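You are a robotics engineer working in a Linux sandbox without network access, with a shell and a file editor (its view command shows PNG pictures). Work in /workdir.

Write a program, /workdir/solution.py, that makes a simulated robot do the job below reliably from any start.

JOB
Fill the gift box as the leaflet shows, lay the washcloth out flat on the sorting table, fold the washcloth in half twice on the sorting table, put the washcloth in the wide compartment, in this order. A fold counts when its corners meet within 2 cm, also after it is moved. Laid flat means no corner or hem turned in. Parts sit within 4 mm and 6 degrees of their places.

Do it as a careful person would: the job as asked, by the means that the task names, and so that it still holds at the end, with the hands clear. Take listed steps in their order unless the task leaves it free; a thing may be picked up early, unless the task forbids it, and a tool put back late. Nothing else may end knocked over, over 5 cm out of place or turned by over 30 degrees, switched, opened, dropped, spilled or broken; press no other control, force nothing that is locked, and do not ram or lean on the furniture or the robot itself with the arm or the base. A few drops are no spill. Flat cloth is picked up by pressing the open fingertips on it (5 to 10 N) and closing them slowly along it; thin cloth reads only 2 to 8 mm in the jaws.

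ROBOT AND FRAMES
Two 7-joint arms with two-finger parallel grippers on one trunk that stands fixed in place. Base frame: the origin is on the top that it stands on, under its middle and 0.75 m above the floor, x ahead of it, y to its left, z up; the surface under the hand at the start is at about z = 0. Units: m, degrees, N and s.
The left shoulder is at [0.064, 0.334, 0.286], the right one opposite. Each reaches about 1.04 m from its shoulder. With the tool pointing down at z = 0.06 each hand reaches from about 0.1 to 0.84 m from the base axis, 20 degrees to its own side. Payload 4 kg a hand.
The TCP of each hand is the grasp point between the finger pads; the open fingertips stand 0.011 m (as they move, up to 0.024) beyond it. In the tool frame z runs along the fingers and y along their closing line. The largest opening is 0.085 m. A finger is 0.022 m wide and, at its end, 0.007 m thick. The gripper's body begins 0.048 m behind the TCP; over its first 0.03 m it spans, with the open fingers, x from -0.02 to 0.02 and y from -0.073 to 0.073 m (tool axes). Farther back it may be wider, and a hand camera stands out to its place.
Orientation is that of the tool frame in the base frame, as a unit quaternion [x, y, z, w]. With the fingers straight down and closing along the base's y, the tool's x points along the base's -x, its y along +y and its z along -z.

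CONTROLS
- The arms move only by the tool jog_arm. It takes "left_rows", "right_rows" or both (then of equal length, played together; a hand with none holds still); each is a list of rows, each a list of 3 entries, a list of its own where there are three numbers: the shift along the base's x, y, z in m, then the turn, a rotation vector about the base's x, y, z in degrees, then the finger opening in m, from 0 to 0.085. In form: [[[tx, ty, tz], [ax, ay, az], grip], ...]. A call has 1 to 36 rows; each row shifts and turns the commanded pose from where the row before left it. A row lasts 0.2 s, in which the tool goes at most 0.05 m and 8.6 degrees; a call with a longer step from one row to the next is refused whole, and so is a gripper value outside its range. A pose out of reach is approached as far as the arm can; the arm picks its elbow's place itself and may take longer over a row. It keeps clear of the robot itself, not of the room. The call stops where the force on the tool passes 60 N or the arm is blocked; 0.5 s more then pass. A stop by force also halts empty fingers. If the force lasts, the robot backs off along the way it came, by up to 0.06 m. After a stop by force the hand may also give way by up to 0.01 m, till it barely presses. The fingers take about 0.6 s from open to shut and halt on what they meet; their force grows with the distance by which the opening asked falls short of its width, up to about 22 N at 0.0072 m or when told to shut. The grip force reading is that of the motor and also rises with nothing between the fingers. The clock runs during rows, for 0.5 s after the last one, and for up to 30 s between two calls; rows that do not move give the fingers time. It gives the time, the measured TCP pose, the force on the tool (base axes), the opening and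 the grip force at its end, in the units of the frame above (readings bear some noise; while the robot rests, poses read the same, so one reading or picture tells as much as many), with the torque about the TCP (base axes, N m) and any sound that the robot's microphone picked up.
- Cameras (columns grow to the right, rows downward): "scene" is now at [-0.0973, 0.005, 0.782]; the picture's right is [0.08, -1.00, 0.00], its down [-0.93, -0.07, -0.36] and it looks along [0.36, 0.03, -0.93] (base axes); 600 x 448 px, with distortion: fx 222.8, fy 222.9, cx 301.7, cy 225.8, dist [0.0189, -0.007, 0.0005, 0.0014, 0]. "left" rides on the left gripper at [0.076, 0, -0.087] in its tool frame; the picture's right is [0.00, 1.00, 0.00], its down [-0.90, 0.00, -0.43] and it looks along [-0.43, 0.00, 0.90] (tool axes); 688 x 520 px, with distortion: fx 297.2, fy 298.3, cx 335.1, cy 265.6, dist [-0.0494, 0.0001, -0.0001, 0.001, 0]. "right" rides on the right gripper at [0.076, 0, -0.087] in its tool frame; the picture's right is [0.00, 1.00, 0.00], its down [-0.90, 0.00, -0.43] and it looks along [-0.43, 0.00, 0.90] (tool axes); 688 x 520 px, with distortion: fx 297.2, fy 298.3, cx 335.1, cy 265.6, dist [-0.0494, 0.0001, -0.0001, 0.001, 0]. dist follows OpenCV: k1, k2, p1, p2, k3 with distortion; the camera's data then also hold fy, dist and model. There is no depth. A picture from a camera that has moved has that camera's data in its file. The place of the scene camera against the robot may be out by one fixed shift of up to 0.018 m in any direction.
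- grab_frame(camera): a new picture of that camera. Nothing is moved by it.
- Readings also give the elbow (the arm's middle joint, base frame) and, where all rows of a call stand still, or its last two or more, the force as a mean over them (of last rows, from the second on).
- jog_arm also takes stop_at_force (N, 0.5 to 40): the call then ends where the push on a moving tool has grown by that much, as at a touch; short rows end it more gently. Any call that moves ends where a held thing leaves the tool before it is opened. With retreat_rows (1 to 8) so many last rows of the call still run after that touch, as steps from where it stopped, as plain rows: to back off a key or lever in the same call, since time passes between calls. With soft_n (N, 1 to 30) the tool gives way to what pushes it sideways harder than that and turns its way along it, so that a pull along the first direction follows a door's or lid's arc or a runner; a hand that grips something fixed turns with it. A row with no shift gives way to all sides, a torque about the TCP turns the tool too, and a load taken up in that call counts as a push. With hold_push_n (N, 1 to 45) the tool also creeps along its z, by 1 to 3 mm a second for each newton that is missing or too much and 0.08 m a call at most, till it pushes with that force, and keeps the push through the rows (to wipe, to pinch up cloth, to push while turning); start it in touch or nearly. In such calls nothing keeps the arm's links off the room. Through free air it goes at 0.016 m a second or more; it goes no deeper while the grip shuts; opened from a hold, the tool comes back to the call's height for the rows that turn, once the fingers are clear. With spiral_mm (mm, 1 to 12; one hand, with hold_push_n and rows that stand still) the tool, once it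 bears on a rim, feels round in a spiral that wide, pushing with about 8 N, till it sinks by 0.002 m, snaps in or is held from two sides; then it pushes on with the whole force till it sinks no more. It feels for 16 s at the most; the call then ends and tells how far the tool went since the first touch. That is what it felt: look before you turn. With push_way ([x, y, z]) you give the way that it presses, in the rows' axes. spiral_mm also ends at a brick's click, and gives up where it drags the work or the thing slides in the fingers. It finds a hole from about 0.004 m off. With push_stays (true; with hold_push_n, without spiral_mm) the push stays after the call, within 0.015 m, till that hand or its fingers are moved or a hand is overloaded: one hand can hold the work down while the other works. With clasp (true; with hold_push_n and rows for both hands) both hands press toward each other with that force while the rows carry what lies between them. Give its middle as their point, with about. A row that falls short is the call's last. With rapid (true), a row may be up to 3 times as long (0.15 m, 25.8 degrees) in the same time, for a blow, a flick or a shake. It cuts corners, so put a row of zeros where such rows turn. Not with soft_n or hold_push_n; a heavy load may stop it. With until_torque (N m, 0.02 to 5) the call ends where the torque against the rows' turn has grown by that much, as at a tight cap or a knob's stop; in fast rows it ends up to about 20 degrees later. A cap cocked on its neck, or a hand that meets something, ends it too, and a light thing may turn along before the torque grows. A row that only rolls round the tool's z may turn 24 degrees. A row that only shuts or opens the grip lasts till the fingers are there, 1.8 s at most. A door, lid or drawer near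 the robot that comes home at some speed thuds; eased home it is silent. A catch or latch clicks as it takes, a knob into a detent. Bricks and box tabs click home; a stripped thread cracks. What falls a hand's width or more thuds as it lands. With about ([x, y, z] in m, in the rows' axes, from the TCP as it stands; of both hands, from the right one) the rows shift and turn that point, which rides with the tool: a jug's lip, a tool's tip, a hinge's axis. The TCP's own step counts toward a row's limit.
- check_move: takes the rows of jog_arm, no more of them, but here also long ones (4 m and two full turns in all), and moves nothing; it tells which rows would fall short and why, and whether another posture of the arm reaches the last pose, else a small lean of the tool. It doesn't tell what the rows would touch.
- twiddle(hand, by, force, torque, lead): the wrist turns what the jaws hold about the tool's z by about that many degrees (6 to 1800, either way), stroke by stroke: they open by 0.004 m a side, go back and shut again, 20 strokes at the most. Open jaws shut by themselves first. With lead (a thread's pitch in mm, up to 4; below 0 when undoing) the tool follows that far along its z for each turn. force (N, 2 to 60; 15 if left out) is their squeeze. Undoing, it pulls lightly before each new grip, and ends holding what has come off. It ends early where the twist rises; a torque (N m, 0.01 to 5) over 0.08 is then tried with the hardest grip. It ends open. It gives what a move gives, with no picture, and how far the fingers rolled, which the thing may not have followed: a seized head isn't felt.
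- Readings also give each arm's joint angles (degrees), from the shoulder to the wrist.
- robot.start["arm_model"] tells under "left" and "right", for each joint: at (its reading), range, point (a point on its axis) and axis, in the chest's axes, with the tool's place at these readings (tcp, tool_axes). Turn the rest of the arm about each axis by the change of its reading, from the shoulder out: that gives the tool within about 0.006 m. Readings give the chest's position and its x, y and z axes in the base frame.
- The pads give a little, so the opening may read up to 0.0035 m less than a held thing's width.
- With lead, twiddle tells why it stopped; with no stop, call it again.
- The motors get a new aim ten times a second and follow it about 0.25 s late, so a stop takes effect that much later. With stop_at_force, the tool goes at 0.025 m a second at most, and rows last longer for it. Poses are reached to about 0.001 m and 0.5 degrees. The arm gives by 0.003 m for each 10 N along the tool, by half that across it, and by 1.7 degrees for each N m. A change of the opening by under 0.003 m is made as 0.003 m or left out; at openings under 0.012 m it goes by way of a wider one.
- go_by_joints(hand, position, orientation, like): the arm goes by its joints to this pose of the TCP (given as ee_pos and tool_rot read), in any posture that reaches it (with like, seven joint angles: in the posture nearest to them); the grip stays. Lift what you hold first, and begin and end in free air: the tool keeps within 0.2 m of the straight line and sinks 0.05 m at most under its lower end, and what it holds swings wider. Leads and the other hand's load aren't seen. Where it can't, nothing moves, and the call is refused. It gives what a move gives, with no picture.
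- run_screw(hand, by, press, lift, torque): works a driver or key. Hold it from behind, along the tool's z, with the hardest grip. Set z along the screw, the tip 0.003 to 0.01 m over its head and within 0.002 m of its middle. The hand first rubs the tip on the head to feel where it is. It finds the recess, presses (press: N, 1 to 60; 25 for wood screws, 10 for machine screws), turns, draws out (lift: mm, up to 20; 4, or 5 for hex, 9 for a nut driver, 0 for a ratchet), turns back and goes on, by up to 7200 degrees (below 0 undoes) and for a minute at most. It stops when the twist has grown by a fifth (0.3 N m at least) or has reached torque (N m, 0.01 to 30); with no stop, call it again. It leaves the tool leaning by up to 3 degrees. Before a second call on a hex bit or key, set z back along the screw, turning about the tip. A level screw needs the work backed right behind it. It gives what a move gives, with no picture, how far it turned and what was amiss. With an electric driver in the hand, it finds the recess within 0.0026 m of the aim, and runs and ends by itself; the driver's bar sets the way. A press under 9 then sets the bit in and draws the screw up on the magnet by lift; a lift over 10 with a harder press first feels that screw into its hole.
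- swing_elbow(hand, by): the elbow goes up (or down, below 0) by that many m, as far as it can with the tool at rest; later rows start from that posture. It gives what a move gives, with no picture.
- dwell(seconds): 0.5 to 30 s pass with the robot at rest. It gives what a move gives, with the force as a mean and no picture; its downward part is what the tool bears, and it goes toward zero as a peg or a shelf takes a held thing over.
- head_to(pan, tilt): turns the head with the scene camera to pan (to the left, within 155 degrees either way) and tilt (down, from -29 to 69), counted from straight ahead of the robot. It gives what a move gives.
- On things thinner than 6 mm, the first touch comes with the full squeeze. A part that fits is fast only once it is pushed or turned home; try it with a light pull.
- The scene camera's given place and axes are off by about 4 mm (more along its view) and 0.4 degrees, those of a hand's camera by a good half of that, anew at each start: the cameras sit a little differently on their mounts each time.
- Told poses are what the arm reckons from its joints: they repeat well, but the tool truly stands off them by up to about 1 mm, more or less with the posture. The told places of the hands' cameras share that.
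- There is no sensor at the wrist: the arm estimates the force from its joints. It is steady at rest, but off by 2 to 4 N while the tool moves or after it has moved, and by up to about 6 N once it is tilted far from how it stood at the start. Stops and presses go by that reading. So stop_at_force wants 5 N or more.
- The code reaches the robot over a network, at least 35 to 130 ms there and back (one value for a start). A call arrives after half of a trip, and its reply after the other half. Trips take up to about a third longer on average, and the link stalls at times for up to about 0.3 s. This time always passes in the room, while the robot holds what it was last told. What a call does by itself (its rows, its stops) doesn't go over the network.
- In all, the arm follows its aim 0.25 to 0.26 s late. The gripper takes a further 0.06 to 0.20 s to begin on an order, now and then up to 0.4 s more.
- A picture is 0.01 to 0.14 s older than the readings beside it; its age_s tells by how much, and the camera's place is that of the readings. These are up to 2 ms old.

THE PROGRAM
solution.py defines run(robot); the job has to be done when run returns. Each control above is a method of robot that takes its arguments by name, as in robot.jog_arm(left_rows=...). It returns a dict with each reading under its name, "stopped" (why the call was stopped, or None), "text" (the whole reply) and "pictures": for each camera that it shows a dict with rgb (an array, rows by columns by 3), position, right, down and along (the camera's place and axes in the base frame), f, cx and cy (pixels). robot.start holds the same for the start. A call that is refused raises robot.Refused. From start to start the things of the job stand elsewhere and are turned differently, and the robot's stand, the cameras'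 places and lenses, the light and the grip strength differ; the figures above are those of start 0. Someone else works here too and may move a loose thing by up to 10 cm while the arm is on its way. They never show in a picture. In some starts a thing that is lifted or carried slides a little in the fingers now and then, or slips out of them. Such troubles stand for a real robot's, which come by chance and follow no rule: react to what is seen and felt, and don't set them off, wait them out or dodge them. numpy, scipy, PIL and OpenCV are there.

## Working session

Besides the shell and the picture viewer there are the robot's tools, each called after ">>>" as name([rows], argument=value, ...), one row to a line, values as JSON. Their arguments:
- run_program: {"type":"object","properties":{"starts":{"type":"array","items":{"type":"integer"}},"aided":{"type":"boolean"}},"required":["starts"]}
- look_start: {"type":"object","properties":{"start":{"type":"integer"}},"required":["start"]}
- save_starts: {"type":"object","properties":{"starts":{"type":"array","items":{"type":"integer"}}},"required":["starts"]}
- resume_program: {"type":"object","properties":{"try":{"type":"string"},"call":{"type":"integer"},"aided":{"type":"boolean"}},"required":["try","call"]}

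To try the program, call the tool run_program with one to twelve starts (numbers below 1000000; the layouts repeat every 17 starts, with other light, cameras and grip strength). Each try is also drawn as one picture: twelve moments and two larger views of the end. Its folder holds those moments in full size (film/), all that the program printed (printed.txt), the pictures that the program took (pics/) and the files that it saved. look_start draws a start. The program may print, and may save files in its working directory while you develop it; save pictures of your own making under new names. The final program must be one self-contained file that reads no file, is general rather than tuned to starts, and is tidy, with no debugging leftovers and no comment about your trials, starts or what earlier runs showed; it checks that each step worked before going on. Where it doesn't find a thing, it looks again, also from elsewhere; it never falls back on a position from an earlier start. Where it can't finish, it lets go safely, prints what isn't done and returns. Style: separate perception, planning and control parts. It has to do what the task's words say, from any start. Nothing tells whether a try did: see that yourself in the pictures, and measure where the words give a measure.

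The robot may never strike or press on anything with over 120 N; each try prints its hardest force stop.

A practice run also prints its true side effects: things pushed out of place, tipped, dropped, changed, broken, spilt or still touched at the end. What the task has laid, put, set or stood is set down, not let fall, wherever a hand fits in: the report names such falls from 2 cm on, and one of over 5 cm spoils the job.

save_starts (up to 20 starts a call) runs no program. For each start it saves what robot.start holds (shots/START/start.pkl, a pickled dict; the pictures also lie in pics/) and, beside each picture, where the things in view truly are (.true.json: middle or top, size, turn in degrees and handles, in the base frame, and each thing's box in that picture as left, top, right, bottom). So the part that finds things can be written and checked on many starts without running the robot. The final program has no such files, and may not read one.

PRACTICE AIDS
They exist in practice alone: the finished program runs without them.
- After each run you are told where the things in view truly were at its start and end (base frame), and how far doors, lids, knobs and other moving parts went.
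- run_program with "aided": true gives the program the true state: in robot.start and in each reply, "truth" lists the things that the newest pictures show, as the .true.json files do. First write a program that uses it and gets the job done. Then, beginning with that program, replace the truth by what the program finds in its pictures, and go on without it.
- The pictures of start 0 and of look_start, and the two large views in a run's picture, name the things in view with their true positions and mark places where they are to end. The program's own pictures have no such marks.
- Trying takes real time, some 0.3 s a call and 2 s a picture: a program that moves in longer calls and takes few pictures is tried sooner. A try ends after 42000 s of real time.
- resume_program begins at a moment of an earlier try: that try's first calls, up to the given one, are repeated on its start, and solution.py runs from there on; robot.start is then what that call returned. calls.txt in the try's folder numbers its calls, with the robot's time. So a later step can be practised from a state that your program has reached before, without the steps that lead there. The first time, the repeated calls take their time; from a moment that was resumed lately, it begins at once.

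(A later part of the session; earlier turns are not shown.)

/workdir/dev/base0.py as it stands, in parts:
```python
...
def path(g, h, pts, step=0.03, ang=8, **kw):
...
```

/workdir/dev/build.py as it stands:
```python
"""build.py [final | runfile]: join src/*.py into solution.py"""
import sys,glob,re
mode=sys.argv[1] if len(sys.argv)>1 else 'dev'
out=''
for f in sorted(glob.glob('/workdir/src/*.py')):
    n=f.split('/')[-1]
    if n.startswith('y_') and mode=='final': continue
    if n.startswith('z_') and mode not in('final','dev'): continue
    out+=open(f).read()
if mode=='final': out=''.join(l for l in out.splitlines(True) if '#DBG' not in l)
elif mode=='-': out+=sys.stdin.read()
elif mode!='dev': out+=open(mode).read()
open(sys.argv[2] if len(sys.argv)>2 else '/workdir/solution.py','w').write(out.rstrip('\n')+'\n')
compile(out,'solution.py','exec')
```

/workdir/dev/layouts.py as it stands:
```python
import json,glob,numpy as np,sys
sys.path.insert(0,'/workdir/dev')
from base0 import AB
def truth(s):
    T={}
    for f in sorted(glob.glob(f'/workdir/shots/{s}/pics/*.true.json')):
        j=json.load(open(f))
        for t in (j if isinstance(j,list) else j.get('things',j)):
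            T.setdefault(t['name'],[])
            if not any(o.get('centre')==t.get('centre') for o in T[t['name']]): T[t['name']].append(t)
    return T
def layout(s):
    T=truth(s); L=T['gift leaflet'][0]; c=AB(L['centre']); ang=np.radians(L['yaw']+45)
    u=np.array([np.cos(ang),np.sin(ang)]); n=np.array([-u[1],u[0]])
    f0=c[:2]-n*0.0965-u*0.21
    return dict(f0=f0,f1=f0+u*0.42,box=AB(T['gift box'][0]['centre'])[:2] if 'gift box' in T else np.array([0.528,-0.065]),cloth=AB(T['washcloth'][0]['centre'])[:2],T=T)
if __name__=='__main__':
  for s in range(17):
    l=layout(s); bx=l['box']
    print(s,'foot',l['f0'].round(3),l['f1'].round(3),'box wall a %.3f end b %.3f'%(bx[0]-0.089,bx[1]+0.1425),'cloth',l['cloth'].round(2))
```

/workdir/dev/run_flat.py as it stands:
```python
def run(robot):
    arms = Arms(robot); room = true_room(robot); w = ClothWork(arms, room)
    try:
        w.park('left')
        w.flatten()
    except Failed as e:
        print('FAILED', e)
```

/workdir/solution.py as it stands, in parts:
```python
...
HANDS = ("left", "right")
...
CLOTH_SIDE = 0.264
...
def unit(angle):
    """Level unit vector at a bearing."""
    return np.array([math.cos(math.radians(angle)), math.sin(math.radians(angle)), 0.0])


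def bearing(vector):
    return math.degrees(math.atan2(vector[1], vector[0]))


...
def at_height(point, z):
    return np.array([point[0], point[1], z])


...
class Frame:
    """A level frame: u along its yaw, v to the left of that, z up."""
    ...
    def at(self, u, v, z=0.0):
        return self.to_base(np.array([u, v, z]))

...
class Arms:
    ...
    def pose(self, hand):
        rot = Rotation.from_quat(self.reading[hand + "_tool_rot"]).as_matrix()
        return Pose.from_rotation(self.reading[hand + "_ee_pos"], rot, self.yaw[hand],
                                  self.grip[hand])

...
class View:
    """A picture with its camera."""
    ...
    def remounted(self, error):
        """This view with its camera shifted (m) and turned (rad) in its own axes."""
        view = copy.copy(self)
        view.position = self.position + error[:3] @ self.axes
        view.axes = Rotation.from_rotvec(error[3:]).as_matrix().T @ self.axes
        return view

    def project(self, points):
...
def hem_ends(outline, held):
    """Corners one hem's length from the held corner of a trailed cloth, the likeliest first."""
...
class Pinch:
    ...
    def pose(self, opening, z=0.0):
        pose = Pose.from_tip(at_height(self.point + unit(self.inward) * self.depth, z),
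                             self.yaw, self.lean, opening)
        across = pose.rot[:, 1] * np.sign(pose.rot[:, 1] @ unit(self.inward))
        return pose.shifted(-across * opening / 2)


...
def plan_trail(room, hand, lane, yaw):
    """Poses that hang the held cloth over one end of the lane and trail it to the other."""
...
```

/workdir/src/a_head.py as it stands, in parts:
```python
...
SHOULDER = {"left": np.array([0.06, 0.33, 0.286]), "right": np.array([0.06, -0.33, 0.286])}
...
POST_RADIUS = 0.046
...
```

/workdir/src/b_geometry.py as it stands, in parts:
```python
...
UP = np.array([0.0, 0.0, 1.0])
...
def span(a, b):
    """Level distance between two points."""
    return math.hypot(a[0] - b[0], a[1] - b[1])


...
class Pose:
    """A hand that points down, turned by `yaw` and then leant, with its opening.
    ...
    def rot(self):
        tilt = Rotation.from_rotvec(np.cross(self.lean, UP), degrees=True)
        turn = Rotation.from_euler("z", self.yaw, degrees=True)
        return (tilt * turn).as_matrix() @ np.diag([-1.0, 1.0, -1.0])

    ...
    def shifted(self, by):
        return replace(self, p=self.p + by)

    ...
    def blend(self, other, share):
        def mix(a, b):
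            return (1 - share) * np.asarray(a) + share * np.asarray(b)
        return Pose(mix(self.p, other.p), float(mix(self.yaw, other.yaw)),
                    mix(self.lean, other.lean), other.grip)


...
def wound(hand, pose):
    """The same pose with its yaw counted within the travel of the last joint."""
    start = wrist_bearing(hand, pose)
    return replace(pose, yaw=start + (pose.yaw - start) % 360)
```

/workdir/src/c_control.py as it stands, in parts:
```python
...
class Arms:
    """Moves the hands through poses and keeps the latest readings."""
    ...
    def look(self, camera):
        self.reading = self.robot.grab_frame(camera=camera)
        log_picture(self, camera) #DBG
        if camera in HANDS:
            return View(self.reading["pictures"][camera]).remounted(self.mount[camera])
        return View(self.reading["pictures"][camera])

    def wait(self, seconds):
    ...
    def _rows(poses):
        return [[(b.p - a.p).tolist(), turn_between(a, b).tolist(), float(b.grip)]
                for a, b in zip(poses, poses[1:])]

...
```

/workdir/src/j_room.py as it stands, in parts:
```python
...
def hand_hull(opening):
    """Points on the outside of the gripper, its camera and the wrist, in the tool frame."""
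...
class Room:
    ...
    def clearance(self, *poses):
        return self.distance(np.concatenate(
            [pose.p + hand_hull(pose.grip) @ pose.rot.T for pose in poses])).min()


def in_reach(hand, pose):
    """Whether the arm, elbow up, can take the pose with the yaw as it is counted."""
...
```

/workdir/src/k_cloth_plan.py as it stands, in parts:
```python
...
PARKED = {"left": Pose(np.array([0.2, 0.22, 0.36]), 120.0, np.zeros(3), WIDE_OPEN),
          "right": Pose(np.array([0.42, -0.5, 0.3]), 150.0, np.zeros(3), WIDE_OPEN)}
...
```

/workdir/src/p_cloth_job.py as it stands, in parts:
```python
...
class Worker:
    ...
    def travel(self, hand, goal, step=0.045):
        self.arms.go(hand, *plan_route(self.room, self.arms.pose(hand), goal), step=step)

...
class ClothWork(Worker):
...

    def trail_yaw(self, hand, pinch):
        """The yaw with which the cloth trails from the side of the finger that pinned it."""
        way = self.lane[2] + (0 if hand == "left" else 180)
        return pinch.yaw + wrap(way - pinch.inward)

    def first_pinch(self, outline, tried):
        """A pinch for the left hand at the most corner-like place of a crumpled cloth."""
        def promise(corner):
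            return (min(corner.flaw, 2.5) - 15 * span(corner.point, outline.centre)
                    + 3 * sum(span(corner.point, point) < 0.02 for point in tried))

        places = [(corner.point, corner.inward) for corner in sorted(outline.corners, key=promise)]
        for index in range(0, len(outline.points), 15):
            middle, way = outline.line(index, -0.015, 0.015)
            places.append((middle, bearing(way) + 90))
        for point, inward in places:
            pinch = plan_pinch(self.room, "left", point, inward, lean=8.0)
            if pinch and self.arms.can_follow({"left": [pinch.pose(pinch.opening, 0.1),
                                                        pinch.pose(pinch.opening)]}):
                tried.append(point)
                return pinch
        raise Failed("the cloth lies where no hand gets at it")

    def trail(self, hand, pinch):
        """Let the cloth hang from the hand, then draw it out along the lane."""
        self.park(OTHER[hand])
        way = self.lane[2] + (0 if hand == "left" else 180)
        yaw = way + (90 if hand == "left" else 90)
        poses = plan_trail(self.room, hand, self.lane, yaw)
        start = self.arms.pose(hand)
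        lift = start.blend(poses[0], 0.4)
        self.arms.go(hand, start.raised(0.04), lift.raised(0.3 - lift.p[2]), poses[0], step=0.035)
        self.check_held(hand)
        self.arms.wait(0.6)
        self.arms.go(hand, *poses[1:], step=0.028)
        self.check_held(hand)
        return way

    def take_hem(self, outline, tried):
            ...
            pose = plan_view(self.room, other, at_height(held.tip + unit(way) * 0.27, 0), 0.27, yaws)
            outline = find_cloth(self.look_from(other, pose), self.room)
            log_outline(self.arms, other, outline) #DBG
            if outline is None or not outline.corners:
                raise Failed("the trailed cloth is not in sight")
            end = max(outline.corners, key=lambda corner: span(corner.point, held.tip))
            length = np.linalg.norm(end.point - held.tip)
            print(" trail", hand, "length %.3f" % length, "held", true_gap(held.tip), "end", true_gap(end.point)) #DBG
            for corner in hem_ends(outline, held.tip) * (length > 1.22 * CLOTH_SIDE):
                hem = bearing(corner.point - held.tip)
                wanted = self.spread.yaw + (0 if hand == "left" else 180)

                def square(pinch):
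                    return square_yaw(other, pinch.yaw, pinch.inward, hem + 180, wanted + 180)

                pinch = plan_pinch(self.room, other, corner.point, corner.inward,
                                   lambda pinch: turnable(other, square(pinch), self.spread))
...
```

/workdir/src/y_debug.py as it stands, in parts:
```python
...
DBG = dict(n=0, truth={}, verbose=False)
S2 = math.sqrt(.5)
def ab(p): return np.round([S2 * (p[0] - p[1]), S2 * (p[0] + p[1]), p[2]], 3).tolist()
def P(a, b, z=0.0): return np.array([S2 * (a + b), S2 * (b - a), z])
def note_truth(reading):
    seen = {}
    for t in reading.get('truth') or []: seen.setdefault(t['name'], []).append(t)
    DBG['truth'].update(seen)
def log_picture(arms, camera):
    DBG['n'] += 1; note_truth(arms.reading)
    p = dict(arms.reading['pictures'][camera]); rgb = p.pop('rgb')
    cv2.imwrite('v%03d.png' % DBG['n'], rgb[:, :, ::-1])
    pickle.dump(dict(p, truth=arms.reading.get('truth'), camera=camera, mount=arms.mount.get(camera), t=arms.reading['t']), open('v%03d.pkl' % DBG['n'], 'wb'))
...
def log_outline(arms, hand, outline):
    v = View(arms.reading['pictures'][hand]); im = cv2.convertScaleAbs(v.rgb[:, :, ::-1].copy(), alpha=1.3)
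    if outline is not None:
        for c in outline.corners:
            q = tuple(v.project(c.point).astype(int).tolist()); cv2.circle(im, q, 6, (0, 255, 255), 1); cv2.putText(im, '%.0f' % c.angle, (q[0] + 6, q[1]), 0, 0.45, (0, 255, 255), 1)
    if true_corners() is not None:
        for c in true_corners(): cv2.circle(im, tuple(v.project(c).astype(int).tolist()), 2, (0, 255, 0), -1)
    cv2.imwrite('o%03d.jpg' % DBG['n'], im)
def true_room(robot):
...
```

>>> run_program(starts=[0,1], aided=true)

```text
start 0: the program crashed; ended at 0 s after 0 calls; force stops 0; side effects: none; picture: runs/022_start0/film.png
truly, at the start (base frame, m): long strip middle [0.566, -0.481, 0.028], turned -45.0 degrees; short strip middle [0.495, -0.552, 0.028], turned -45.0 degrees; short strip middle [0.53, -0.516, 0.028], turned -45.0 degrees; pink jar middle [0.453, -0.598, 0.04], turned -7.0 degrees; yellow jar middle [0.417, -0.744, 0.037], turned 25.0 degrees; green jar middle [0.4, -0.544, 0.04], turned -32.0 degrees; purple jar middle [0.346, -0.598, 0.04], turned -107.0 degrees; orange jar middle [0.539, -0.68, 0.037], turned 95.0 degrees; blue jar middle [0.4, -0.651, 0.04], turned -82.0 degrees; washcloth middle [0.089, -0.157, 0.021], its own corners [[0.121, -0.195, 0.003], [0.082, -0.085, 0.005], [0.023, -0.172, 0.03], [0.092, -0.267, 0.003]], 28% lying open; sorting table top [0.362, -0.189, 0.0], turned -45.0 degrees; wide compartment top [0.365, -0.381, 0.01], turned -45.0 degrees; gift leaflet middle [0.389, -0.051, 0.133], turned -35.0 degrees; gift board middle [0.407, -0.499, 0.01], turned -45.0 degrees; gift box middle [0.327, -0.419, 0.031], turned -45.0 degrees; teal t-shirt middle [0.606, -0.788, 0.037], its own corners (two of the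 hem, then the upper outer ends) [[0.662, -0.845, 0.002], [0.602, -0.801, 0.001], [0.638, -0.688, 0.001], [0.586, -0.885, 0.001]], the middle of its top edge [0.556, -0.72, 0.005], 19% lying open
truly, at the end (base frame, m): long strip middle [0.566, -0.481, 0.028], turned -45.0 degrees; short strip middle [0.495, -0.552, 0.028], turned -45.0 degrees; short strip middle [0.53, -0.516, 0.028], turned -45.0 degrees; pink jar middle [0.453, -0.598, 0.04], turned -7.0 degrees; yellow jar middle [0.417, -0.744, 0.037], turned 25.0 degrees; green jar middle [0.4, -0.544, 0.04], turned -32.0 degrees; purple jar middle [0.346, -0.598, 0.04], turned -107.0 degrees; orange jar middle [0.539, -0.68, 0.037], turned 95.0 degrees; blue jar middle [0.4, -0.651, 0.04], turned -82.0 degrees; washcloth middle [0.089, -0.157, 0.021], its own corners [[0.121, -0.195, 0.003], [0.082, -0.085, 0.005], [0.023, -0.172, 0.03], [0.092, -0.267, 0.003]], 28% lying open; sorting table top [0.362, -0.189, 0.0], turned -45.0 degrees; wide compartment top [0.365, -0.381, 0.01], turned -45.0 degrees; gift leaflet middle [0.389, -0.051, 0.133], turned -35.0 degrees; gift board middle [0.407, -0.499, 0.01], turned -45.0 degrees; gift box middle [0.327, -0.419, 0.031], turned -45.0 degrees; teal t-shirt middle [0.606, -0.788, 0.037], its own corners (two of the hem, then the upper outer ends) [[0.662, -0.845, 0.002], [0.602, -0.801, 0.001], [0.638, -0.688, 0.001], [0.586, -0.885, 0.001]], the middle of its top edge [0.556, -0.72, 0.005], 19% lying open
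Traceback (most recent call last):
  File "solution.py", line 1002, in run
    w.park('left')
    ~~~~~~^^^^^^^^
  File "solution.py", line 770, in park
    self.travel(hand, PARKED[hand])
    ~~~~~~~~~~~^^^^^^^^^^^^^^^^^^^^
  File "solution.py", line 766, in travel
    self.arms.go(hand, *plan_route(self.room, self.arms.pose(hand), goal), step=step)
                        ~~~~~~~~~~^^^^^^^^^^^^^^^^^^^^^^^^^^^^^^^^^^^^^^^
  File "solution.py", line 615, in plan_route
    return [up] * (up.p[2] > start.p[2]) + [over] * (over.p[2] > goal.p[2]) + [goal]
           ~~~~~^~~~~~~~~~~~~~~~~~~~~~~~
TypeError: can't multiply sequence by non-int of type 'numpy.bool'

start 1: the program crashed; ended at 0 s after 0 calls; force stops 0; side effects: none; picture: runs/022_start1/film.png
truly, at the start (base frame, m): long strip middle [0.566, -0.481, 0.028], turned -45.0 degrees; short strip middle [0.495, -0.552, 0.028], turned -45.0 degrees; short strip middle [0.53, -0.516, 0.028], turned -45.0 degrees; pink jar middle [0.453, -0.598, 0.04], turned -7.0 degrees; yellow jar middle [0.435, -0.718, 0.04], turned 44.0 degrees; green jar middle [0.4, -0.544, 0.04], turned -32.0 degrees; purple jar middle [0.346, -0.598, 0.04], turned -107.0 degrees; orange jar middle [0.539, -0.651, 0.04], turned -29.0 degrees; blue jar middle [0.4, -0.651, 0.04], turned -82.0 degrees; washcloth middle [0.146, -0.148, 0.02], its own corners [[0.178, -0.186, 0.003], [0.156, -0.073, 0.005], [0.041, -0.063, 0.007], [0.149, -0.263, 0.003]], 34% lying open; sorting table top [0.362, -0.189, 0.0], turned -45.0 degrees; wide compartment top [0.365, -0.381, 0.01], turned -45.0 degrees; gift leaflet middle [0.466, -0.081, 0.133], turned -48.0 degrees; gift board middle [0.407, -0.499, 0.01], turned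 -45.0 degrees; gift box middle [0.327, -0.419, 0.031], turned -45.0 degrees; teal t-shirt middle [0.606, -0.788, 0.037], its own corners (two of the hem, then the upper outer ends) [[0.662, -0.845, 0.002], [0.602, -0.801, 0.001], [0.638, -0.688, 0.001], [0.586, -0.885, 0.001]], the middle of its top edge [0.556, -0.72, 0.005], 19% lying open
truly, at the end (base frame, m): long strip middle [0.566, -0.481, 0.028], turned -45.0 degrees; short strip middle [0.495, -0.552, 0.028], turned -45.0 degrees; short strip middle [0.53, -0.516, 0.028], turned -45.0 degrees; pink jar middle [0.453, -0.598, 0.04], turned -7.0 degrees; yellow jar middle [0.435, -0.718, 0.04], turned 44.0 degrees; green jar middle [0.4, -0.544, 0.04], turned -32.0 degrees; purple jar middle [0.346, -0.598, 0.04], turned -107.0 degrees; orange jar middle [0.539, -0.651, 0.04], turned -29.0 degrees; blue jar middle [0.4, -0.651, 0.04], turned -82.0 degrees; washcloth middle [0.146, -0.148, 0.02], its own corners [[0.178, -0.186, 0.003], [0.156, -0.073, 0.005], [0.041, -0.063, 0.007], [0.149, -0.263, 0.003]], 34% lying open; sorting table top [0.362, -0.189, 0.0], turned -45.0 degrees; wide compartment top [0.365, -0.381, 0.01], turned -45.0 degrees; gift leaflet middle [0.466, -0.081, 0.133], turned -48.0 degrees; gift board middle [0.407, -0.499, 0.01], turned -45.0 degrees; gift box middle [0.327, -0.419, 0.031], turned -45.0 degrees; teal t-shirt middle [0.606, -0.788, 0.037], its own corners (two of the hem, then the upper outer ends) [[0.662, -0.845, 0.002], [0.602, -0.801, 0.001], [0.638, -0.688, 0.001], [0.586, -0.885, 0.001]], the middle of its top edge [0.556, -0.72, 0.005], 19% lying open
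Traceback (most recent call last):
  File "solution.py", line 1002, in run
    w.park('left')
    ~~~~~~^^^^^^^^
  File "solution.py", line 770, in park
    self.travel(hand, PARKED[hand])
    ~~~~~~~~~~~^^^^^^^^^^^^^^^^^^^^
  File "solution.py", line 766, in travel
    self.arms.go(hand, *plan_route(self.room, self.arms.pose(hand), goal), step=step)
                        ~~~~~~~~~~^^^^^^^^^^^^^^^^^^^^^^^^^^^^^^^^^^^^^^^
  File "solution.py", line 615, in plan_route
    return [up] * (up.p[2] > start.p[2]) + [over] * (over.p[2] > goal.p[2]) + [goal]
           ~~~~~^~~~~~~~~~~~~~~~~~~~~~~~
TypeError: can't multiply sequence by non-int of type 'numpy.bool'
```

```bash
cd /workdir; python3 - <<'E'
import re
def sub(f,a,b,n=1):
    s=open(f).read(); assert a in s,(f,a); open(f,'w').write(s.replace(a,b))
sub('src/j_room.py','''    return [up] * (up.p[2] > start.p[2]) + [over] * (over.p[2] > goal.p[2]) + [goal]''','''    return [pose for pose, end in ((up, start), (over, goal)) if pose.p[2] > end.p[2]] + [goal]''')
sub('src/p_cloth_job.py','''            for corner in hem_ends(outline, held.tip) * (length > 1.22 * CLOTH_SIDE):''','''            for corner in hem_ends(outline, held.tip) if length > 1.22 * CLOTH_SIDE else []:''')
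s=open('src/p_cloth_job.py').read()
i=s.index('    def trail_yaw'); j=s.index('    def first_pinch')
s=s[:i]+s[j:]
s=s.replace('''        yaw = way + (90 if hand == "left" else 90)
        poses = plan_trail(self.room, hand, self.lane, yaw)''','''        poses = plan_trail(self.room, hand, self.lane, way + 90)''')
open('src/p_cloth_job.py','w').write(s)
sub('src/y_debug.py','S2 = math.sqrt(.5)','''S2 = math.sqrt(.5)
import builtins
def print(*a):
    if os.path.exists('/workdir/src') and os.getcwd() == '/workdir': return builtins.print(*a)
    with open('log.txt', 'a') as f: builtins.print('[%d]' % DBG['n'], *a, file=f)''')
E
cat > dev/sub.py <<'E'
def sub(f,a,b):
    f='/workdir/src/'+f; s=open(f).read(); assert s.count(a)==1,(f,s.count(a),a); open(f,'w').write(s.replace(a,b))
def cut(f,a,b,new=''):
    f='/workdir/src/'+f; s=open(f).read(); i=s.index(a); j=s.index(b,i) if b else len(s); open(f,'w').write(s[:i]+new+s[j:])
E
python3 dev/build.py dev/run_flat.py; python3 -m pyflakes solution.py 2>&1 | head
```

```text
python3.13: No module named pyflakes
```

>>> run_program(starts=[0], aided=true)

```text
start 0: the program crashed; ended at 12 s after 4 calls; force stops 0; side effects: none; picture: runs/023_start0/film.png
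truly, at the start (base frame, m): long strip middle [0.566, -0.481, 0.028], turned -45.0 degrees; short strip middle [0.495, -0.552, 0.028], turned -45.0 degrees; short strip middle [0.53, -0.516, 0.028], turned -45.0 degrees; pink jar middle [0.453, -0.598, 0.04], turned -7.0 degrees; yellow jar middle [0.417, -0.744, 0.037], turned 25.0 degrees; green jar middle [0.4, -0.544, 0.04], turned -32.0 degrees; purple jar middle [0.346, -0.598, 0.04], turned -107.0 degrees; orange jar middle [0.539, -0.68, 0.037], turned 95.0 degrees; blue jar middle [0.4, -0.651, 0.04], turned -82.0 degrees; washcloth middle [0.089, -0.157, 0.021], its own corners [[0.121, -0.195, 0.003], [0.082, -0.085, 0.005], [0.023, -0.172, 0.03], [0.092, -0.267, 0.003]], 28% lying open; sorting table top [0.362, -0.189, 0.0], turned -45.0 degrees; wide compartment top [0.365, -0.381, 0.01], turned -45.0 degrees; gift leaflet middle [0.389, -0.051, 0.133], turned -35.0 degrees; gift board middle [0.407, -0.499, 0.01], turned -45.0 degrees; gift box middle [0.327, -0.419, 0.031], turned -45.0 degrees; teal t-shirt middle [0.606, -0.788, 0.037], its own corners (two of the hem, then the upper outer ends) [[0.662, -0.845, 0.002], [0.602, -0.801, 0.001], [0.638, -0.688, 0.001], [0.586, -0.885, 0.001]], the middle of its top edge [0.556, -0.72, 0.005], 19% lying open
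truly, at the end (base frame, m): long strip middle [0.566, -0.481, 0.028], turned -45.0 degrees; short strip middle [0.495, -0.552, 0.028], turned -45.0 degrees; short strip middle [0.53, -0.516, 0.028], turned -45.0 degrees; pink jar middle [0.453, -0.598, 0.04], turned -7.0 degrees; yellow jar middle [0.417, -0.744, 0.037], turned 25.0 degrees; green jar middle [0.4, -0.544, 0.04], turned -32.0 degrees; purple jar middle [0.346, -0.598, 0.04], turned -107.0 degrees; orange jar middle [0.539, -0.68, 0.037], turned 95.0 degrees; blue jar middle [0.4, -0.651, 0.04], turned -82.0 degrees; washcloth middle [0.089, -0.157, 0.021], its own corners [[0.121, -0.195, 0.003], [0.082, -0.085, 0.005], [0.023, -0.172, 0.03], [0.092, -0.267, 0.003]], 28% lying open; sorting table top [0.362, -0.189, 0.0], turned -45.0 degrees; wide compartment top [0.365, -0.381, 0.01], turned -45.0 degrees; gift board middle [0.407, -0.499, 0.01], turned -45.0 degrees; gift box middle [0.327, -0.419, 0.031], turned -45.0 degrees; gift leaflet middle [0.389, -0.051, 0.133], turned -35.0 degrees; teal t-shirt middle [0.606, -0.788, 0.037], its own corners (two of the hem, then the upper outer ends) [[0.662, -0.845, 0.002], [0.602, -0.801, 0.001], [0.638, -0.688, 0.001], [0.586, -0.885, 0.001]], the middle of its top edge [0.556, -0.72, 0.005], 19% lying open
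Traceback (most recent call last):
  File "solution.py", line 1001, in run
    w.flatten()
    ~~~~~~~~~^^
  File "solution.py", line 927, in flatten
    outline = self.survey("left", target)
  File "solution.py", line 792, in survey
    outline = find_cloth(self.look_from(hand, pose), self.room)
                         ~~~~~~~~~~~~~~^^^^^^^^^^^^
  File "solution.py", line 774, in look_from
    return self.arms.look(hand)
           ~~~~~~~~~~~~~~^^^^^^
  File "solution.py", line 194, in look
    log_picture(self, camera) #DBG
    ~~~~~~~~~~~^^^^^^^^^^^^^^
  File "solution.py", line 964, in log_picture
    pickle.dump(dict(p, truth=arms.reading.get('truth'), camera=camera, mount=arms.mount.get(camera), t=arms.reading['t']), open('v%03d.pkl' % DBG['n'], 'wb'))
                                                                                                        ~~~~~~~~~~~~^^^^^
KeyError: 't'
```

```bash
cd /workdir; cat runs/023_start0/log.txt
```

```text
[0] lane [0.099, -0.127, 0.0] [0.371, 0.093, 0.0] spread [0.236, -0.012, 0.0] 7.0
```

```bash
cd /workdir; python3 - <<'E'
import sys; sys.path.insert(0,'dev')
from sub import *
sub('c_control.py','''        self.reading = self.robot.grab_frame(camera=camera)
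        log_picture(self, camera) #DBG
        if camera in HANDS:
            return View(self.reading["pictures"][camera]).remounted(self.mount[camera])
        return View(self.reading["pictures"][camera])
''','''        reply = self.robot.grab_frame(camera=camera)
        log_picture(self, camera, reply) #DBG
        view = View(reply["pictures"][camera])
        return view.remounted(self.mount[camera]) if camera in HANDS else view
''')
sub('y_debug.py','''def log_picture(arms, camera):
    DBG['n'] += 1; note_truth(arms.reading)
    p = dict(arms.reading['pictures'][camera]);''','''def log_picture(arms, camera, reply):
    DBG['n'] += 1; note_truth(reply); DBG['pic'] = reply['pictures'][camera]
    p = dict(reply['pictures'][camera]);''')
sub('y_debug.py',"truth=arms.reading.get('truth')","truth=reply.get('truth')")
sub('y_debug.py',"View(arms.reading['pictures'][hand])","View(DBG['pic'])")
E
cat > dev/mock.py <<'E'
"""kinematic stand-in that only catches python slips"""
import pickle, numpy as np, cv2, sys, os, json, glob
from scipy.spatial.transform import Rotation as Rot
sys.path[:0]=['/workdir','/workdir/dev']
import solution as S
from layouts import truth
class Mock:
    class Refused(Exception): pass
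    def __init__(s,n):
        s.start=pickle.load(open(f'/workdir/shots/{n}/start.pkl','rb')); s.start['truth']=[t for v in truth(n).values() for t in v]
        s.p={h:np.array(s.start[h+'_ee_pos']) for h in S.HANDS}; s.R={h:Rot.from_quat(s.start[h+'_tool_rot']) for h in S.HANDS}; s.g=dict(left=.085,right=.085); s.t=0
        s.poly=[S.P(*q) for q in ((.12,-.08),(.22,-.1),(.27,0),(.15,.04))]
    def read(s,stopped=None):
        r=dict(t=round(s.t,1),stopped=stopped,text='')
        for h in S.HANDS: r.update({h+'_ee_pos':s.p[h].tolist(),h+'_tool_rot':s.R[h].as_quat().tolist(),h+'_opening':max(s.g[h],0.003),h+'_ft_force':[0,0,0]})
        return r
    def jog_arm(s,stop_at_force=None,**kw):
        s.t+=.5
        for h in S.HANDS:
            rows=kw.get(h+'_rows') or []; assert len(rows)<=36
            for d,w,g in rows:
                assert np.linalg.norm(d)<=.05 and np.linalg.norm(w)<=8.6 and 0<=g<=.085,(d,w,g)
                s.p[h]=s.p[h]+d; s.R[h]=Rot.from_rotvec(w,degrees=True)*s.R[h]; s.g[h]=g
        s.t+=.2*max(len(kw.get(h+'_rows') or []) for h in S.HANDS)
        if hasattr(s,'hook'): s.hook(s)
        return s.read('force has grown' if stop_at_force else None)
    def dwell(s,seconds): s.t+=seconds; return s.read()
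    def head_to(s,**k): return s.read()
    def check_move(s,**k): return dict(text='every row is in reach')
    def grab_frame(s,camera):
        p=dict(s.start['pictures'][camera])
        if camera!='scene':
            R=s.R[camera].as_matrix(); p['position']=s.p[camera]+R@[.076,0,-.087]; p['right'],p['down'],p['along']=R@[0,1,0],R@[-.902,0,-.431],R@[-.431,0,.902]
        im=np.zeros_like(p['rgb']); im[:]=(150,130,80); v=S.View(p)
        q=np.concatenate([np.linspace(a,b,20) for a,b in zip(s.poly,s.poly[1:]+s.poly[:1])])+[0,0,.004]
        cv2.fillPoly(im,[v.project(q).round().astype(np.int32)],(200,120,150)); p['rgb']=im
        return dict(pictures={camera:p},text='')
def flat_hook(s):
    held=[h for h in S.HANDS if s.g[h]==0]
    if len(held)==1 and s.p[held[0]][2]<.07 and getattr(s,'high',0):
        h=held[0]; F=S.Frame(S.at_height(s.p[h],0),S.bearing(S.LANE+S.unit(0)*.1-s.p[h])); s.poly=[F.at(-.017,0),F.at(.235,-.08),F.at(.35,0),F.at(.235,.08)]; s.high=0
        s.poly=[F.at(-.017,0),F.at(.24,-.06),F.at(.255,-.01),F.at(.35,0),F.at(.255,.01),F.at(.24,.06)]
    if len(held)==1 and s.p[held[0]][2]>.3: s.high=1
    if len(held)==2 and s.p['left'][2]>.2: s.two=1
    if len(held)==2 and s.p['left'][2]<.05 and getattr(s,'two',0):
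        a,b=s.p['left'],s.p['right']; F=S.Frame(S.at_height((a+b)/2,0),S.bearing(b-a)); s.poly=[F.at(-.132,.012),F.at(-.132,-.252),F.at(.132,-.252),F.at(.132,.012)]; s.two=0
if __name__=='__main__':
    os.makedirs('/workdir/tmp/mock',exist_ok=True); os.chdir('/workdir/tmp/mock'); [os.remove(f) for f in glob.glob('*')]
    m=Mock(int(sys.argv[1])); m.hook=flat_hook; S.run(m); print(m.t); print(open('log.txt').read()[-3000:])
E
python3 dev/build.py dev/run_flat.py; python3 dev/mock.py 0
```

```text
1380.700000000006
ld c2:40mm end c0:107mm
[88]   pinched right z -0.0080 op 0.003 lean [-12.  -2.   0.] c0:91mm
[89]  trail right length 0.249 held c0:202mm end c1:20mm
[90]   pinched left z -0.0080 op 0.003 lean [ 1. -4.  0.] c1:42mm
[91]  trail left length 0.249 held c2:40mm end c0:107mm
[92]   pinched right z -0.0080 op 0.003 lean [-12.  -2.   0.] c0:91mm
[93]  trail right length 0.249 held c0:202mm end c1:20mm
[94]   pinched left z -0.0080 op 0.003 lean [ 1. -4.  0.] c1:42mm
[95]  trail left length 0.249 held c2:40mm end c0:107mm
[96]   pinched right z -0.0080 op 0.003 lean [-12.  -2.   0.] c0:91mm
[96] Flattening starts over: no hem came free
[97] survey area 0.25 flat False ('open 0.28 top 0.062', [[0.223, -0.052, 0.003], [0.118, -0.002, 0.005], [0.138, -0.105, 0.03], [0.254, -0.124, 0.003]])
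[98]   pinched left z -0.0080 op 0.003 lean [ 8. -0.  0.] c2:34mm
[99]  trail left length 0.249 held c2:40mm end c0:107mm
[100]   pinched right z -0.0080 op 0.003 lean [-12.  -2.   0.] c0:91mm
[101]  trail right length 0.249 held c0:202mm end c1:20mm
[102]   pinched left z -0.0080 op 0.003 lean [ 1. -4.  0.] c1:42mm
[103]  trail left length 0.249 held c2:40mm end c0:107mm
[104]   pinched right z -0.0080 op 0.003 lean [-12.  -2.   0.] c0:91mm
[105]  trail right length 0.249 held c0:202mm end c1:20mm
[106]   pinched left z -0.0080 op 0.003 lean [ 1. -4.  0.] c1:42mm
[107]  trail left length 0.249 held c2:40mm end c0:107mm
[108]   pinched right z -0.0080 op 0.003 lean [-12.  -2.   0.] c0:91mm
[109]  trail right length 0.249 held c0:202mm end c1:20mm
[110]   pinched left z -0.0080 op 0.003 lean [ 1. -4.  0.] c1:42mm
[111]  trail left length 0.249 held c2:40mm end c0:107mm
[112]   pinched right z -0.0080 op 0.003 lean [-12.  -2.   0.] c0:91mm
[112] Flattening starts over: no hem came free
[113] survey area 0.25 flat False ('open 0.28 top 0.062', [[0.223, -0.052, 0.003], [0.118, -0.002, 0.005], [0.138, -0.105, 0.03], [0.254, -0.124, 0.003]])
[114]   pinched left z -0.0080 op 0.003 lean [-4. -7.  0.] c0:114mm
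[115]  trail left length 0.249 held c2:40mm end c0:107mm
[116]   pinched right z -0.0080 op 0.003 lean [-12.  -2.   0.] c0:91mm
[117]  trail right length 0.249 held c0:202mm end c1:20mm
[118]   pinched left z -0.0080 op 0.003 lean [ 1. -4.  0.] c1:42mm
[119]  trail left length 0.249 held c2:40mm end c0:107mm
[120]   pinched right z -0.0080 op 0.003 lean [-12.  -2.   0.] c0:91mm
[121]  trail right length 0.249 held c0:202mm end c1:20mm
[122]   pinched left z -0.0080 op 0.003 lean [ 1. -4.  0.] c1:42mm
[123]  trail left length 0.249 held c2:40mm end c0:107mm
[124]   pinched right z -0.0080 op 0.003 lean [-12.  -2.   0.] c0:91mm
[125]  trail right length 0.249 held c0:202mm end c1:20mm
[126]   pinched left z -0.0080 op 0.003 lean [ 1. -4.  0.] c1:42mm
[127]  trail left length 0.249 held c2:40mm end c0:107mm
[128]   pinched right z -0.0080 op 0.003 lean [-12.  -2.   0.] c0:91mm
[128] Flattening starts over: no hem came free
[128] FAILED the washcloth did not come to lie flat
```

```bash
cd /workdir; sed -i 's/F.at(.255,-.01),F.at(.35,0),F.at(.255,.01)/F.at(.25,-.025),F.at(.35,0),F.at(.25,.025)/' dev/mock.py; python3 dev/mock.py 0 | tail -8 | cut -c1-150
```

```text
[3]    side [0.319, -0.004, 0.004] len 0.249 ang 93 blunt 0.0003 askew 0 doubt 0.25 c0:107mm
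[3]    side [0.357, 0.115, 0.004] len 0.350 ang 27 blunt 0.0012 askew 44 doubt 6.51 c0:214mm
[3]    side [0.237, 0.084, 0.004] len 0.249 ang 93 blunt 0.0003 askew 1 doubt 0.24 c0:137mm
[3]    side [0.091, -0.136, 0.004] len 0.035 ang 29 blunt 0.0009 askew 44 doubt 13.18 c2:56mm
[4]   pinched right z -0.0080 op 0.003 lean [-2. -3.  0.] c0:114mm
[4]  lay width 0.238 {'left': (84, -38), 'right': (328, 322)}
[5] survey area 1.00 flat True ('open 0.28 top 0.062', [[0.223, -0.052, 0.003], [0.118, -0.002, 0.005], [0.138, -0.105, 0.03], [0.254, -0.124, 0.003]]
```

>>> run_program(starts=[0], aided=true)

```text
start 0: the program ran to its end; ended at 207 s after 127 calls; force stops 0; side effects: none; picture: runs/024_start0/film.png
truly, at the start (base frame, m): long strip middle [0.566, -0.481, 0.028], turned -45.0 degrees; short strip middle [0.495, -0.552, 0.028], turned -45.0 degrees; short strip middle [0.53, -0.516, 0.028], turned -45.0 degrees; pink jar middle [0.453, -0.598, 0.04], turned -7.0 degrees; yellow jar middle [0.417, -0.744, 0.037], turned 25.0 degrees; green jar middle [0.4, -0.544, 0.04], turned -32.0 degrees; purple jar middle [0.346, -0.598, 0.04], turned -107.0 degrees; orange jar middle [0.539, -0.68, 0.037], turned 95.0 degrees; blue jar middle [0.4, -0.651, 0.04], turned -82.0 degrees; washcloth middle [0.089, -0.157, 0.021], its own corners [[0.121, -0.195, 0.003], [0.082, -0.085, 0.005], [0.023, -0.172, 0.03], [0.092, -0.267, 0.003]], 28% lying open; sorting table top [0.362, -0.189, 0.0], turned -45.0 degrees; wide compartment top [0.365, -0.381, 0.01], turned -45.0 degrees; gift leaflet middle [0.389, -0.051, 0.133], turned -35.0 degrees; gift board middle [0.407, -0.499, 0.01], turned -45.0 degrees; gift box middle [0.327, -0.419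, 0.031], turned -45.0 degrees; teal t-shirt middle [0.606, -0.788, 0.037], its own corners (two of the hem, then the upper outer ends) [[0.662, -0.845, 0.002], [0.602, -0.801, 0.001], [0.638, -0.688, 0.001], [0.586, -0.885, 0.001]], the middle of its top edge [0.556, -0.72, 0.005], 19% lying open
truly, at the end (base frame, m): long strip middle [0.566, -0.481, 0.028], turned -45.0 degrees; short strip middle [0.495, -0.552, 0.028], turned -45.0 degrees; short strip middle [0.53, -0.516, 0.028], turned -45.0 degrees; pink jar middle [0.453, -0.598, 0.04], turned -7.0 degrees; yellow jar middle [0.417, -0.744, 0.037], turned 25.0 degrees; green jar middle [0.4, -0.544, 0.04], turned -32.0 degrees; purple jar middle [0.346, -0.598, 0.04], turned -107.0 degrees; orange jar middle [0.539, -0.68, 0.037], turned 95.0 degrees; blue jar middle [0.4, -0.651, 0.04], turned -82.0 degrees; washcloth middle [0.151, -0.143, 0.015], its own corners [[0.11, -0.267, 0.003], [0.306, -0.148, 0.003], [0.179, -0.15, 0.003], [0.117, -0.202, 0.015]], 38% lying open; sorting table top [0.362, -0.189, 0.0], turned -45.0 degrees; wide compartment top [0.365, -0.381, 0.01], turned -45.0 degrees; gift board middle [0.407, -0.499, 0.01], turned -45.0 degrees; gift box middle [0.327, -0.419, 0.031], turned -45.0 degrees; gift leaflet middle [0.389, -0.051, 0.133], turned -35.0 degrees; teal t-shirt middle [0.606, -0.788, 0.037], its own corners (two of the hem, then the upper outer ends) [[0.662, -0.845, 0.002], [0.602, -0.801, 0.001], [0.638, -0.688, 0.001], [0.586, -0.885, 0.001]], the middle of its top edge [0.556, -0.72, 0.005], 19% lying open
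```

```bash
cd /workdir; cat runs/024_start0/log.txt | cut -c1-220 | head -70
```

```text
[0] lane [0.099, -0.127, 0.0] [0.371, 0.093, 0.0] spread [0.236, -0.012, 0.0] 7.0
[1] survey area 0.30 flat False ('open 0.28 top 0.062', [[0.223, -0.052, 0.003], [0.118, -0.002, 0.005], [0.138, -0.105, 0.03], [0.254, -0.124, 0.003]])
[2]   pinched left z 0.0127 op 0.0056 lean [-6. -6.  0.] c1:8mm
[2]    jog left t 28.5 [0.207, -0.04, 0.191] goal [0.103, -0.124, 0.059] yaw 84/84 F [ 2.6  1.1 -0.9] op 0.0029 the left arm fell short
[2]      ['left hand out of reach, approached as far as the arm can: row 13 (row 13: the arm would meet the other arm; short by 0.012 m and 0.0 degrees)']
[2] Flattening starts over: the left arm fell short
[3] survey area 0.38 flat False ('open 0.36 top 0.052', [[0.313, 0.001, 0.003], [0.249, -0.092, 0.004], [0.139, -0.076, 0.012], [0.281, 0.076, 0.003]])
[4]   pinched left z 0.0077 op 0.006 lean [ 8. -0.  0.] c2:25mm
[4]    jog left t 49.5 [0.202, -0.043, 0.186] goal [0.103, -0.124, 0.059] yaw 84/84 F [ 0.9  0.6 -0.4] op 0.0032 the left arm fell short
[4]      ['left hand out of reach, approached as far as the arm can: row 13 (row 13: the arm would meet the other arm; short by 0.006 m and 0.0 degrees)']
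[4] Flattening starts over: the left arm fell short
[6] survey area 0.39 flat False ('open 0.39 top 0.044', [[0.395, 0.091, 0.003], [0.306, -0.039, 0.006], [0.144, -0.075, 0.005], [0.227, 0.026, 0.003]])
[7]   pinched left z 0.0083 op 0.0019 lean [-15. -10.   0.] c0:22mm
[7]    jog left t 73.5 [0.371, 0.095, 0.341] goal [0.37, 0.092, 0.409] yaw 70/84 F [-0.9  0.9 -0.4] op 0.0 stopped in row 11 (left hand): the held thing left the tool; the commanded pose is now the measured one
[7] Flattening starts over: stopped in row 11 (left hand): the held thing left the tool; the commanded pose is now the measured one
[9] survey area 0.50 flat False ('open 0.48 top 0.059', [[0.471, 0.12, 0.006], [0.436, 0.022, 0.022], [0.195, -0.024, 0.012], [0.395, 0.11, 0.002]])
[10]   pinched left z 0.0075 op 0.0029 lean [8. 0. 0.] c2:27mm
[10]    jog left t 101.3 [0.203, -0.042, 0.186] goal [0.103, -0.124, 0.059] yaw 84/84 F [1.2 0.2 0.9] op 0.0029 the left arm fell short
[10]      ['left hand out of reach, approached as far as the arm can: row 13 (row 13: the arm would meet the other arm; short by 0.007 m and 0.0 degrees)']
[10] Flattening starts over: the left arm fell short
[11] survey area 0.41 flat False ('open 0.40 top 0.043', [[0.369, 0.091, 0.003], [0.308, -0.04, 0.003], [0.148, -0.127, 0.032], [0.24, 0.102, 0.003]])
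[12]   pinched left z 0.0083 op 0.0024 lean [8. 0. 0.] c2:18mm
[12]    jog left t 125.4 [0.205, -0.041, 0.19] goal [0.103, -0.124, 0.059] yaw 84/84 F [-0.4 -1.3  0.3] op 0.0019 the left arm fell short
[12]      ['left hand out of reach, approached as far as the arm can: row 13 (row 13: the arm would meet the other arm; short by 0.011 m and 0.0 degrees)']
[12] Flattening starts over: the left arm fell short
[13] survey area 0.49 flat False ('open 0.47 top 0.037', [[0.381, 0.064, 0.011], [0.257, 0.003, 0.003], [0.132, -0.072, 0.02], [0.329, 0.097, 0.02]])
[14]   pinched left z 0.0076 op 0.0072 lean [ 2. -8.  0.] c1:102mm
[14]    jog left t 145.9 [0.206, -0.041, 0.19] goal [0.103, -0.124, 0.059] yaw 84/84 F [1.5 1.9 1. ] op 0.0067 the left arm fell short
[14]      ['left hand out of reach, approached as far as the arm can: row 13 (row 13: the arm would meet the other arm; short by 0.011 m and 0.0 degrees)']
[14] Flattening starts over: the left arm fell short
[15] survey area 0.42 flat False ('open 0.41 top 0.047', [[0.308, 0.09, 0.007], [0.202, -0.078, 0.003], [0.286, -0.113, 0.003], [0.278, 0.029, 0.004]])
[16]   pinched left z 0.0074 op 0.0024 lean [-8. -1.  0.] c0:25mm
[16]    jog left t 173.2 [0.208, -0.039, 0.191] goal [0.103, -0.124, 0.059] yaw 84/84 F [ 0.7 -2.2  0.6] op 0.0024 the left arm fell short
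[16]      ['left hand out of reach, approached as far as the arm can: row 13 (row 13: the arm would meet the other arm; short by 0.014 m and 0.0 degrees)']
[16] Flattening starts over: the left arm fell short
[18] survey area 0.56 flat False ('open 0.54 top 0.030', [[0.168, -0.089, 0.007], [0.263, 0.03, 0.007], [0.4, 0.107, 0.003], [0.255, -0.024, 0.002]])
[18]    check: left hand would fall short: row 12, 13, 14, 15, 16, 17, 18, 19, 20, 21, 22, 23, 24 (row 12: the arm would meet the other arm; short by 0.012 m and 13.0 degrees; another posture of the arm reaches the last 
[19]   pinched left z 0.0075 op 0.006 lean [ 3. -7.  0.] c1:89mm
[19]    jog left t 203.1 [0.205, -0.042, 0.187] goal [0.103, -0.124, 0.059] yaw 84/84 F [ 1.  -0.3 -0.7] op 0.0036 the left arm fell short
[19]      ['left hand out of reach, approached as far as the arm can: row 13 (row 13: the arm would meet the other arm; short by 0.008 m and 0.0 degrees)']
[19] Flattening starts over: the left arm fell short
[19] FAILED the washcloth did not come to lie flat
```

```bash
cd /workdir; python3 dev/build.py - <<'E'
import re
def run(robot):
    arms = Arms(robot); room = true_room(robot); w = ClothWork(arms, room)
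    w.park('left'); w.park('right')
    def first_bad(hand, pre, a, b, n=24):
        poses = [arms.pose(hand)] + pre + [a.blend(b, k / n) for k in range(n + 1)]
        t = robot.check_move(**{hand + '_rows': Arms._rows(poses)})['text']
        m = re.search(r'\(row (\d+): ([^;]*)', t)
        if not m: return None, 'ok'
        return poses[int(m.group(1))], m.group(2) + ('' if int(m.group(1)) > len(pre) + 1 else ' EARLY')
    post = at_height(SHOULDER['right'], 0)
    def pd(q, foot):
        H = q.p + hand_hull(q.grip) @ q.rot.T; d = np.linalg.norm(H[:, :2] - foot[:2], axis=1) - POST_RADIUS; k = d.argmin(); return round(d[k], 3), round(H[k, 2], 2)
    for park in (PARKED['right'], Pose(np.array([0.5, -0.75, 0.2]), 150, np.zeros(3), 0.085)):
        w.travel('right', park); print('right elbow', ab(arms.reading['right_elbow']))
        w.travel('left', Pose(P(0.2, 0.03, 0.2), 90.0, np.zeros(3), 0.035))
        for z in (0.03, 0.15, 0.3):
            for yaw in (65, 155, 245):
                a = Pose(post + unit(65) * 0.23 + UP * z, yaw, np.zeros(3), 0.035); b = a.shifted(unit(65) * -0.144)
                q, why = first_bad('left', [arms.pose('left').blend(a, .5)], a, b)
                print('left->post z', z, 'cam', {65: 'toward', 155: 'side', 245: 'away'}[yaw], q and round(span(q.p, post), 3), q and pd(q, post), why)
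    for z in (0.03, 0.12):
        for way in (0, -45, -90):
            for dy in (0, 90, 180):
                a = wound('left', Pose(unit(way) * 0.2 + UP * z, way + dy + 20, np.zeros(3), 0.035)); b = a.shifted(unit(way) * -0.144)
                q, why = first_bad('left', [arms.pose('left').blend(a, .5)], a, b)
                print('left->mast z', z, 'way', way, 'dy', dy, q and round(span(q.p, (0, 0)), 3), q and round(room.clearance(q), 3), why)
    w.park('left'); w.travel('right', Pose(P(0.3, 0.05, 0.2), 180.0, np.zeros(3), 0.035))
    for z in (0.03, 0.15):
        for ln in (10, 20, 30):
            for yaw in (135, 225):
                a = Pose(post + unit(35) * 0.25 + UP * z, yaw, unit(215) * ln, 0.035); b = a.shifted(unit(35) * -0.168)
                q, why = first_bad('right', [arms.pose('right').blend(a, .5)], a, b)
                print('right->own z', z, 'lean', ln, yaw, q and round(span(q.p, post), 3), q and pd(q, post), q and in_reach('right', q), why)
E
```

```text
(no output)
```

>>> run_program(starts=[7], aided=true)

```text
start 7: the program ran to its end; ended at 30 s after 56 calls; force stops 0; side effects: none; picture: runs/025_start7/film.png
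truly, at the start (base frame, m): long strip middle [0.566, -0.481, 0.028], turned -45.0 degrees; short strip middle [0.495, -0.551, 0.028], turned -45.0 degrees; short strip middle [0.531, -0.516, 0.028], turned -45.0 degrees; pink jar middle [0.453, -0.597, 0.04], turned -7.0 degrees; yellow jar middle [0.448, -0.744, 0.04], turned 92.0 degrees; green jar middle [0.4, -0.544, 0.04], turned -32.0 degrees; purple jar middle [0.347, -0.598, 0.04], turned -107.0 degrees; orange jar middle [0.52, -0.681, 0.04], turned 13.0 degrees; blue jar middle [0.4, -0.651, 0.04], turned -82.0 degrees; washcloth middle [0.102, -0.163, 0.021], its own corners [[0.138, -0.197, 0.003], [0.088, -0.089, 0.007], [0.032, -0.189, 0.031], [0.129, -0.264, 0.003]], 28% lying open; sorting table top [0.362, -0.189, 0.0], turned -45.0 degrees; wide compartment top [0.365, -0.381, 0.01], turned -45.0 degrees; gift leaflet middle [0.497, -0.071, 0.133], turned -33.0 degrees; gift board middle [0.407, -0.498, 0.01], turned -45.0 degrees; gift box middle [0.328, -0.419, 0.031], turned -45.0 degrees; teal t-shirt middle [0.607, -0.788, 0.037], its own corners (two of the hem, then the upper outer ends) [[0.662, -0.845, 0.002], [0.603, -0.801, 0.001], [0.638, -0.688, 0.001], [0.586, -0.885, 0.001]], the middle of its top edge [0.557, -0.72, 0.005], 19% lying open
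truly, at the end (base frame, m): long strip middle [0.566, -0.481, 0.028], turned -45.0 degrees; short strip middle [0.495, -0.551, 0.028], turned -45.0 degrees; short strip middle [0.531, -0.516, 0.028], turned -45.0 degrees; pink jar middle [0.453, -0.597, 0.04], turned -7.0 degrees; yellow jar middle [0.448, -0.744, 0.04], turned 92.0 degrees; green jar middle [0.4, -0.544, 0.04], turned -32.0 degrees; purple jar middle [0.347, -0.598, 0.04], turned -107.0 degrees; orange jar middle [0.52, -0.681, 0.04], turned 13.0 degrees; blue jar middle [0.4, -0.651, 0.04], turned -82.0 degrees; washcloth middle [0.102, -0.163, 0.021], its own corners [[0.138, -0.197, 0.003], [0.088, -0.089, 0.007], [0.032, -0.189, 0.031], [0.129, -0.264, 0.003]], 28% lying open; sorting table top [0.362, -0.189, 0.0], turned -45.0 degrees; wide compartment top [0.365, -0.381, 0.01], turned -45.0 degrees; gift leaflet middle [0.497, -0.071, 0.133], turned -33.0 degrees; gift box middle [0.328, -0.419, 0.031], turned -45.0 degrees; gift board middle [0.407, -0.498, 0.01], turned -45.0 degrees
```

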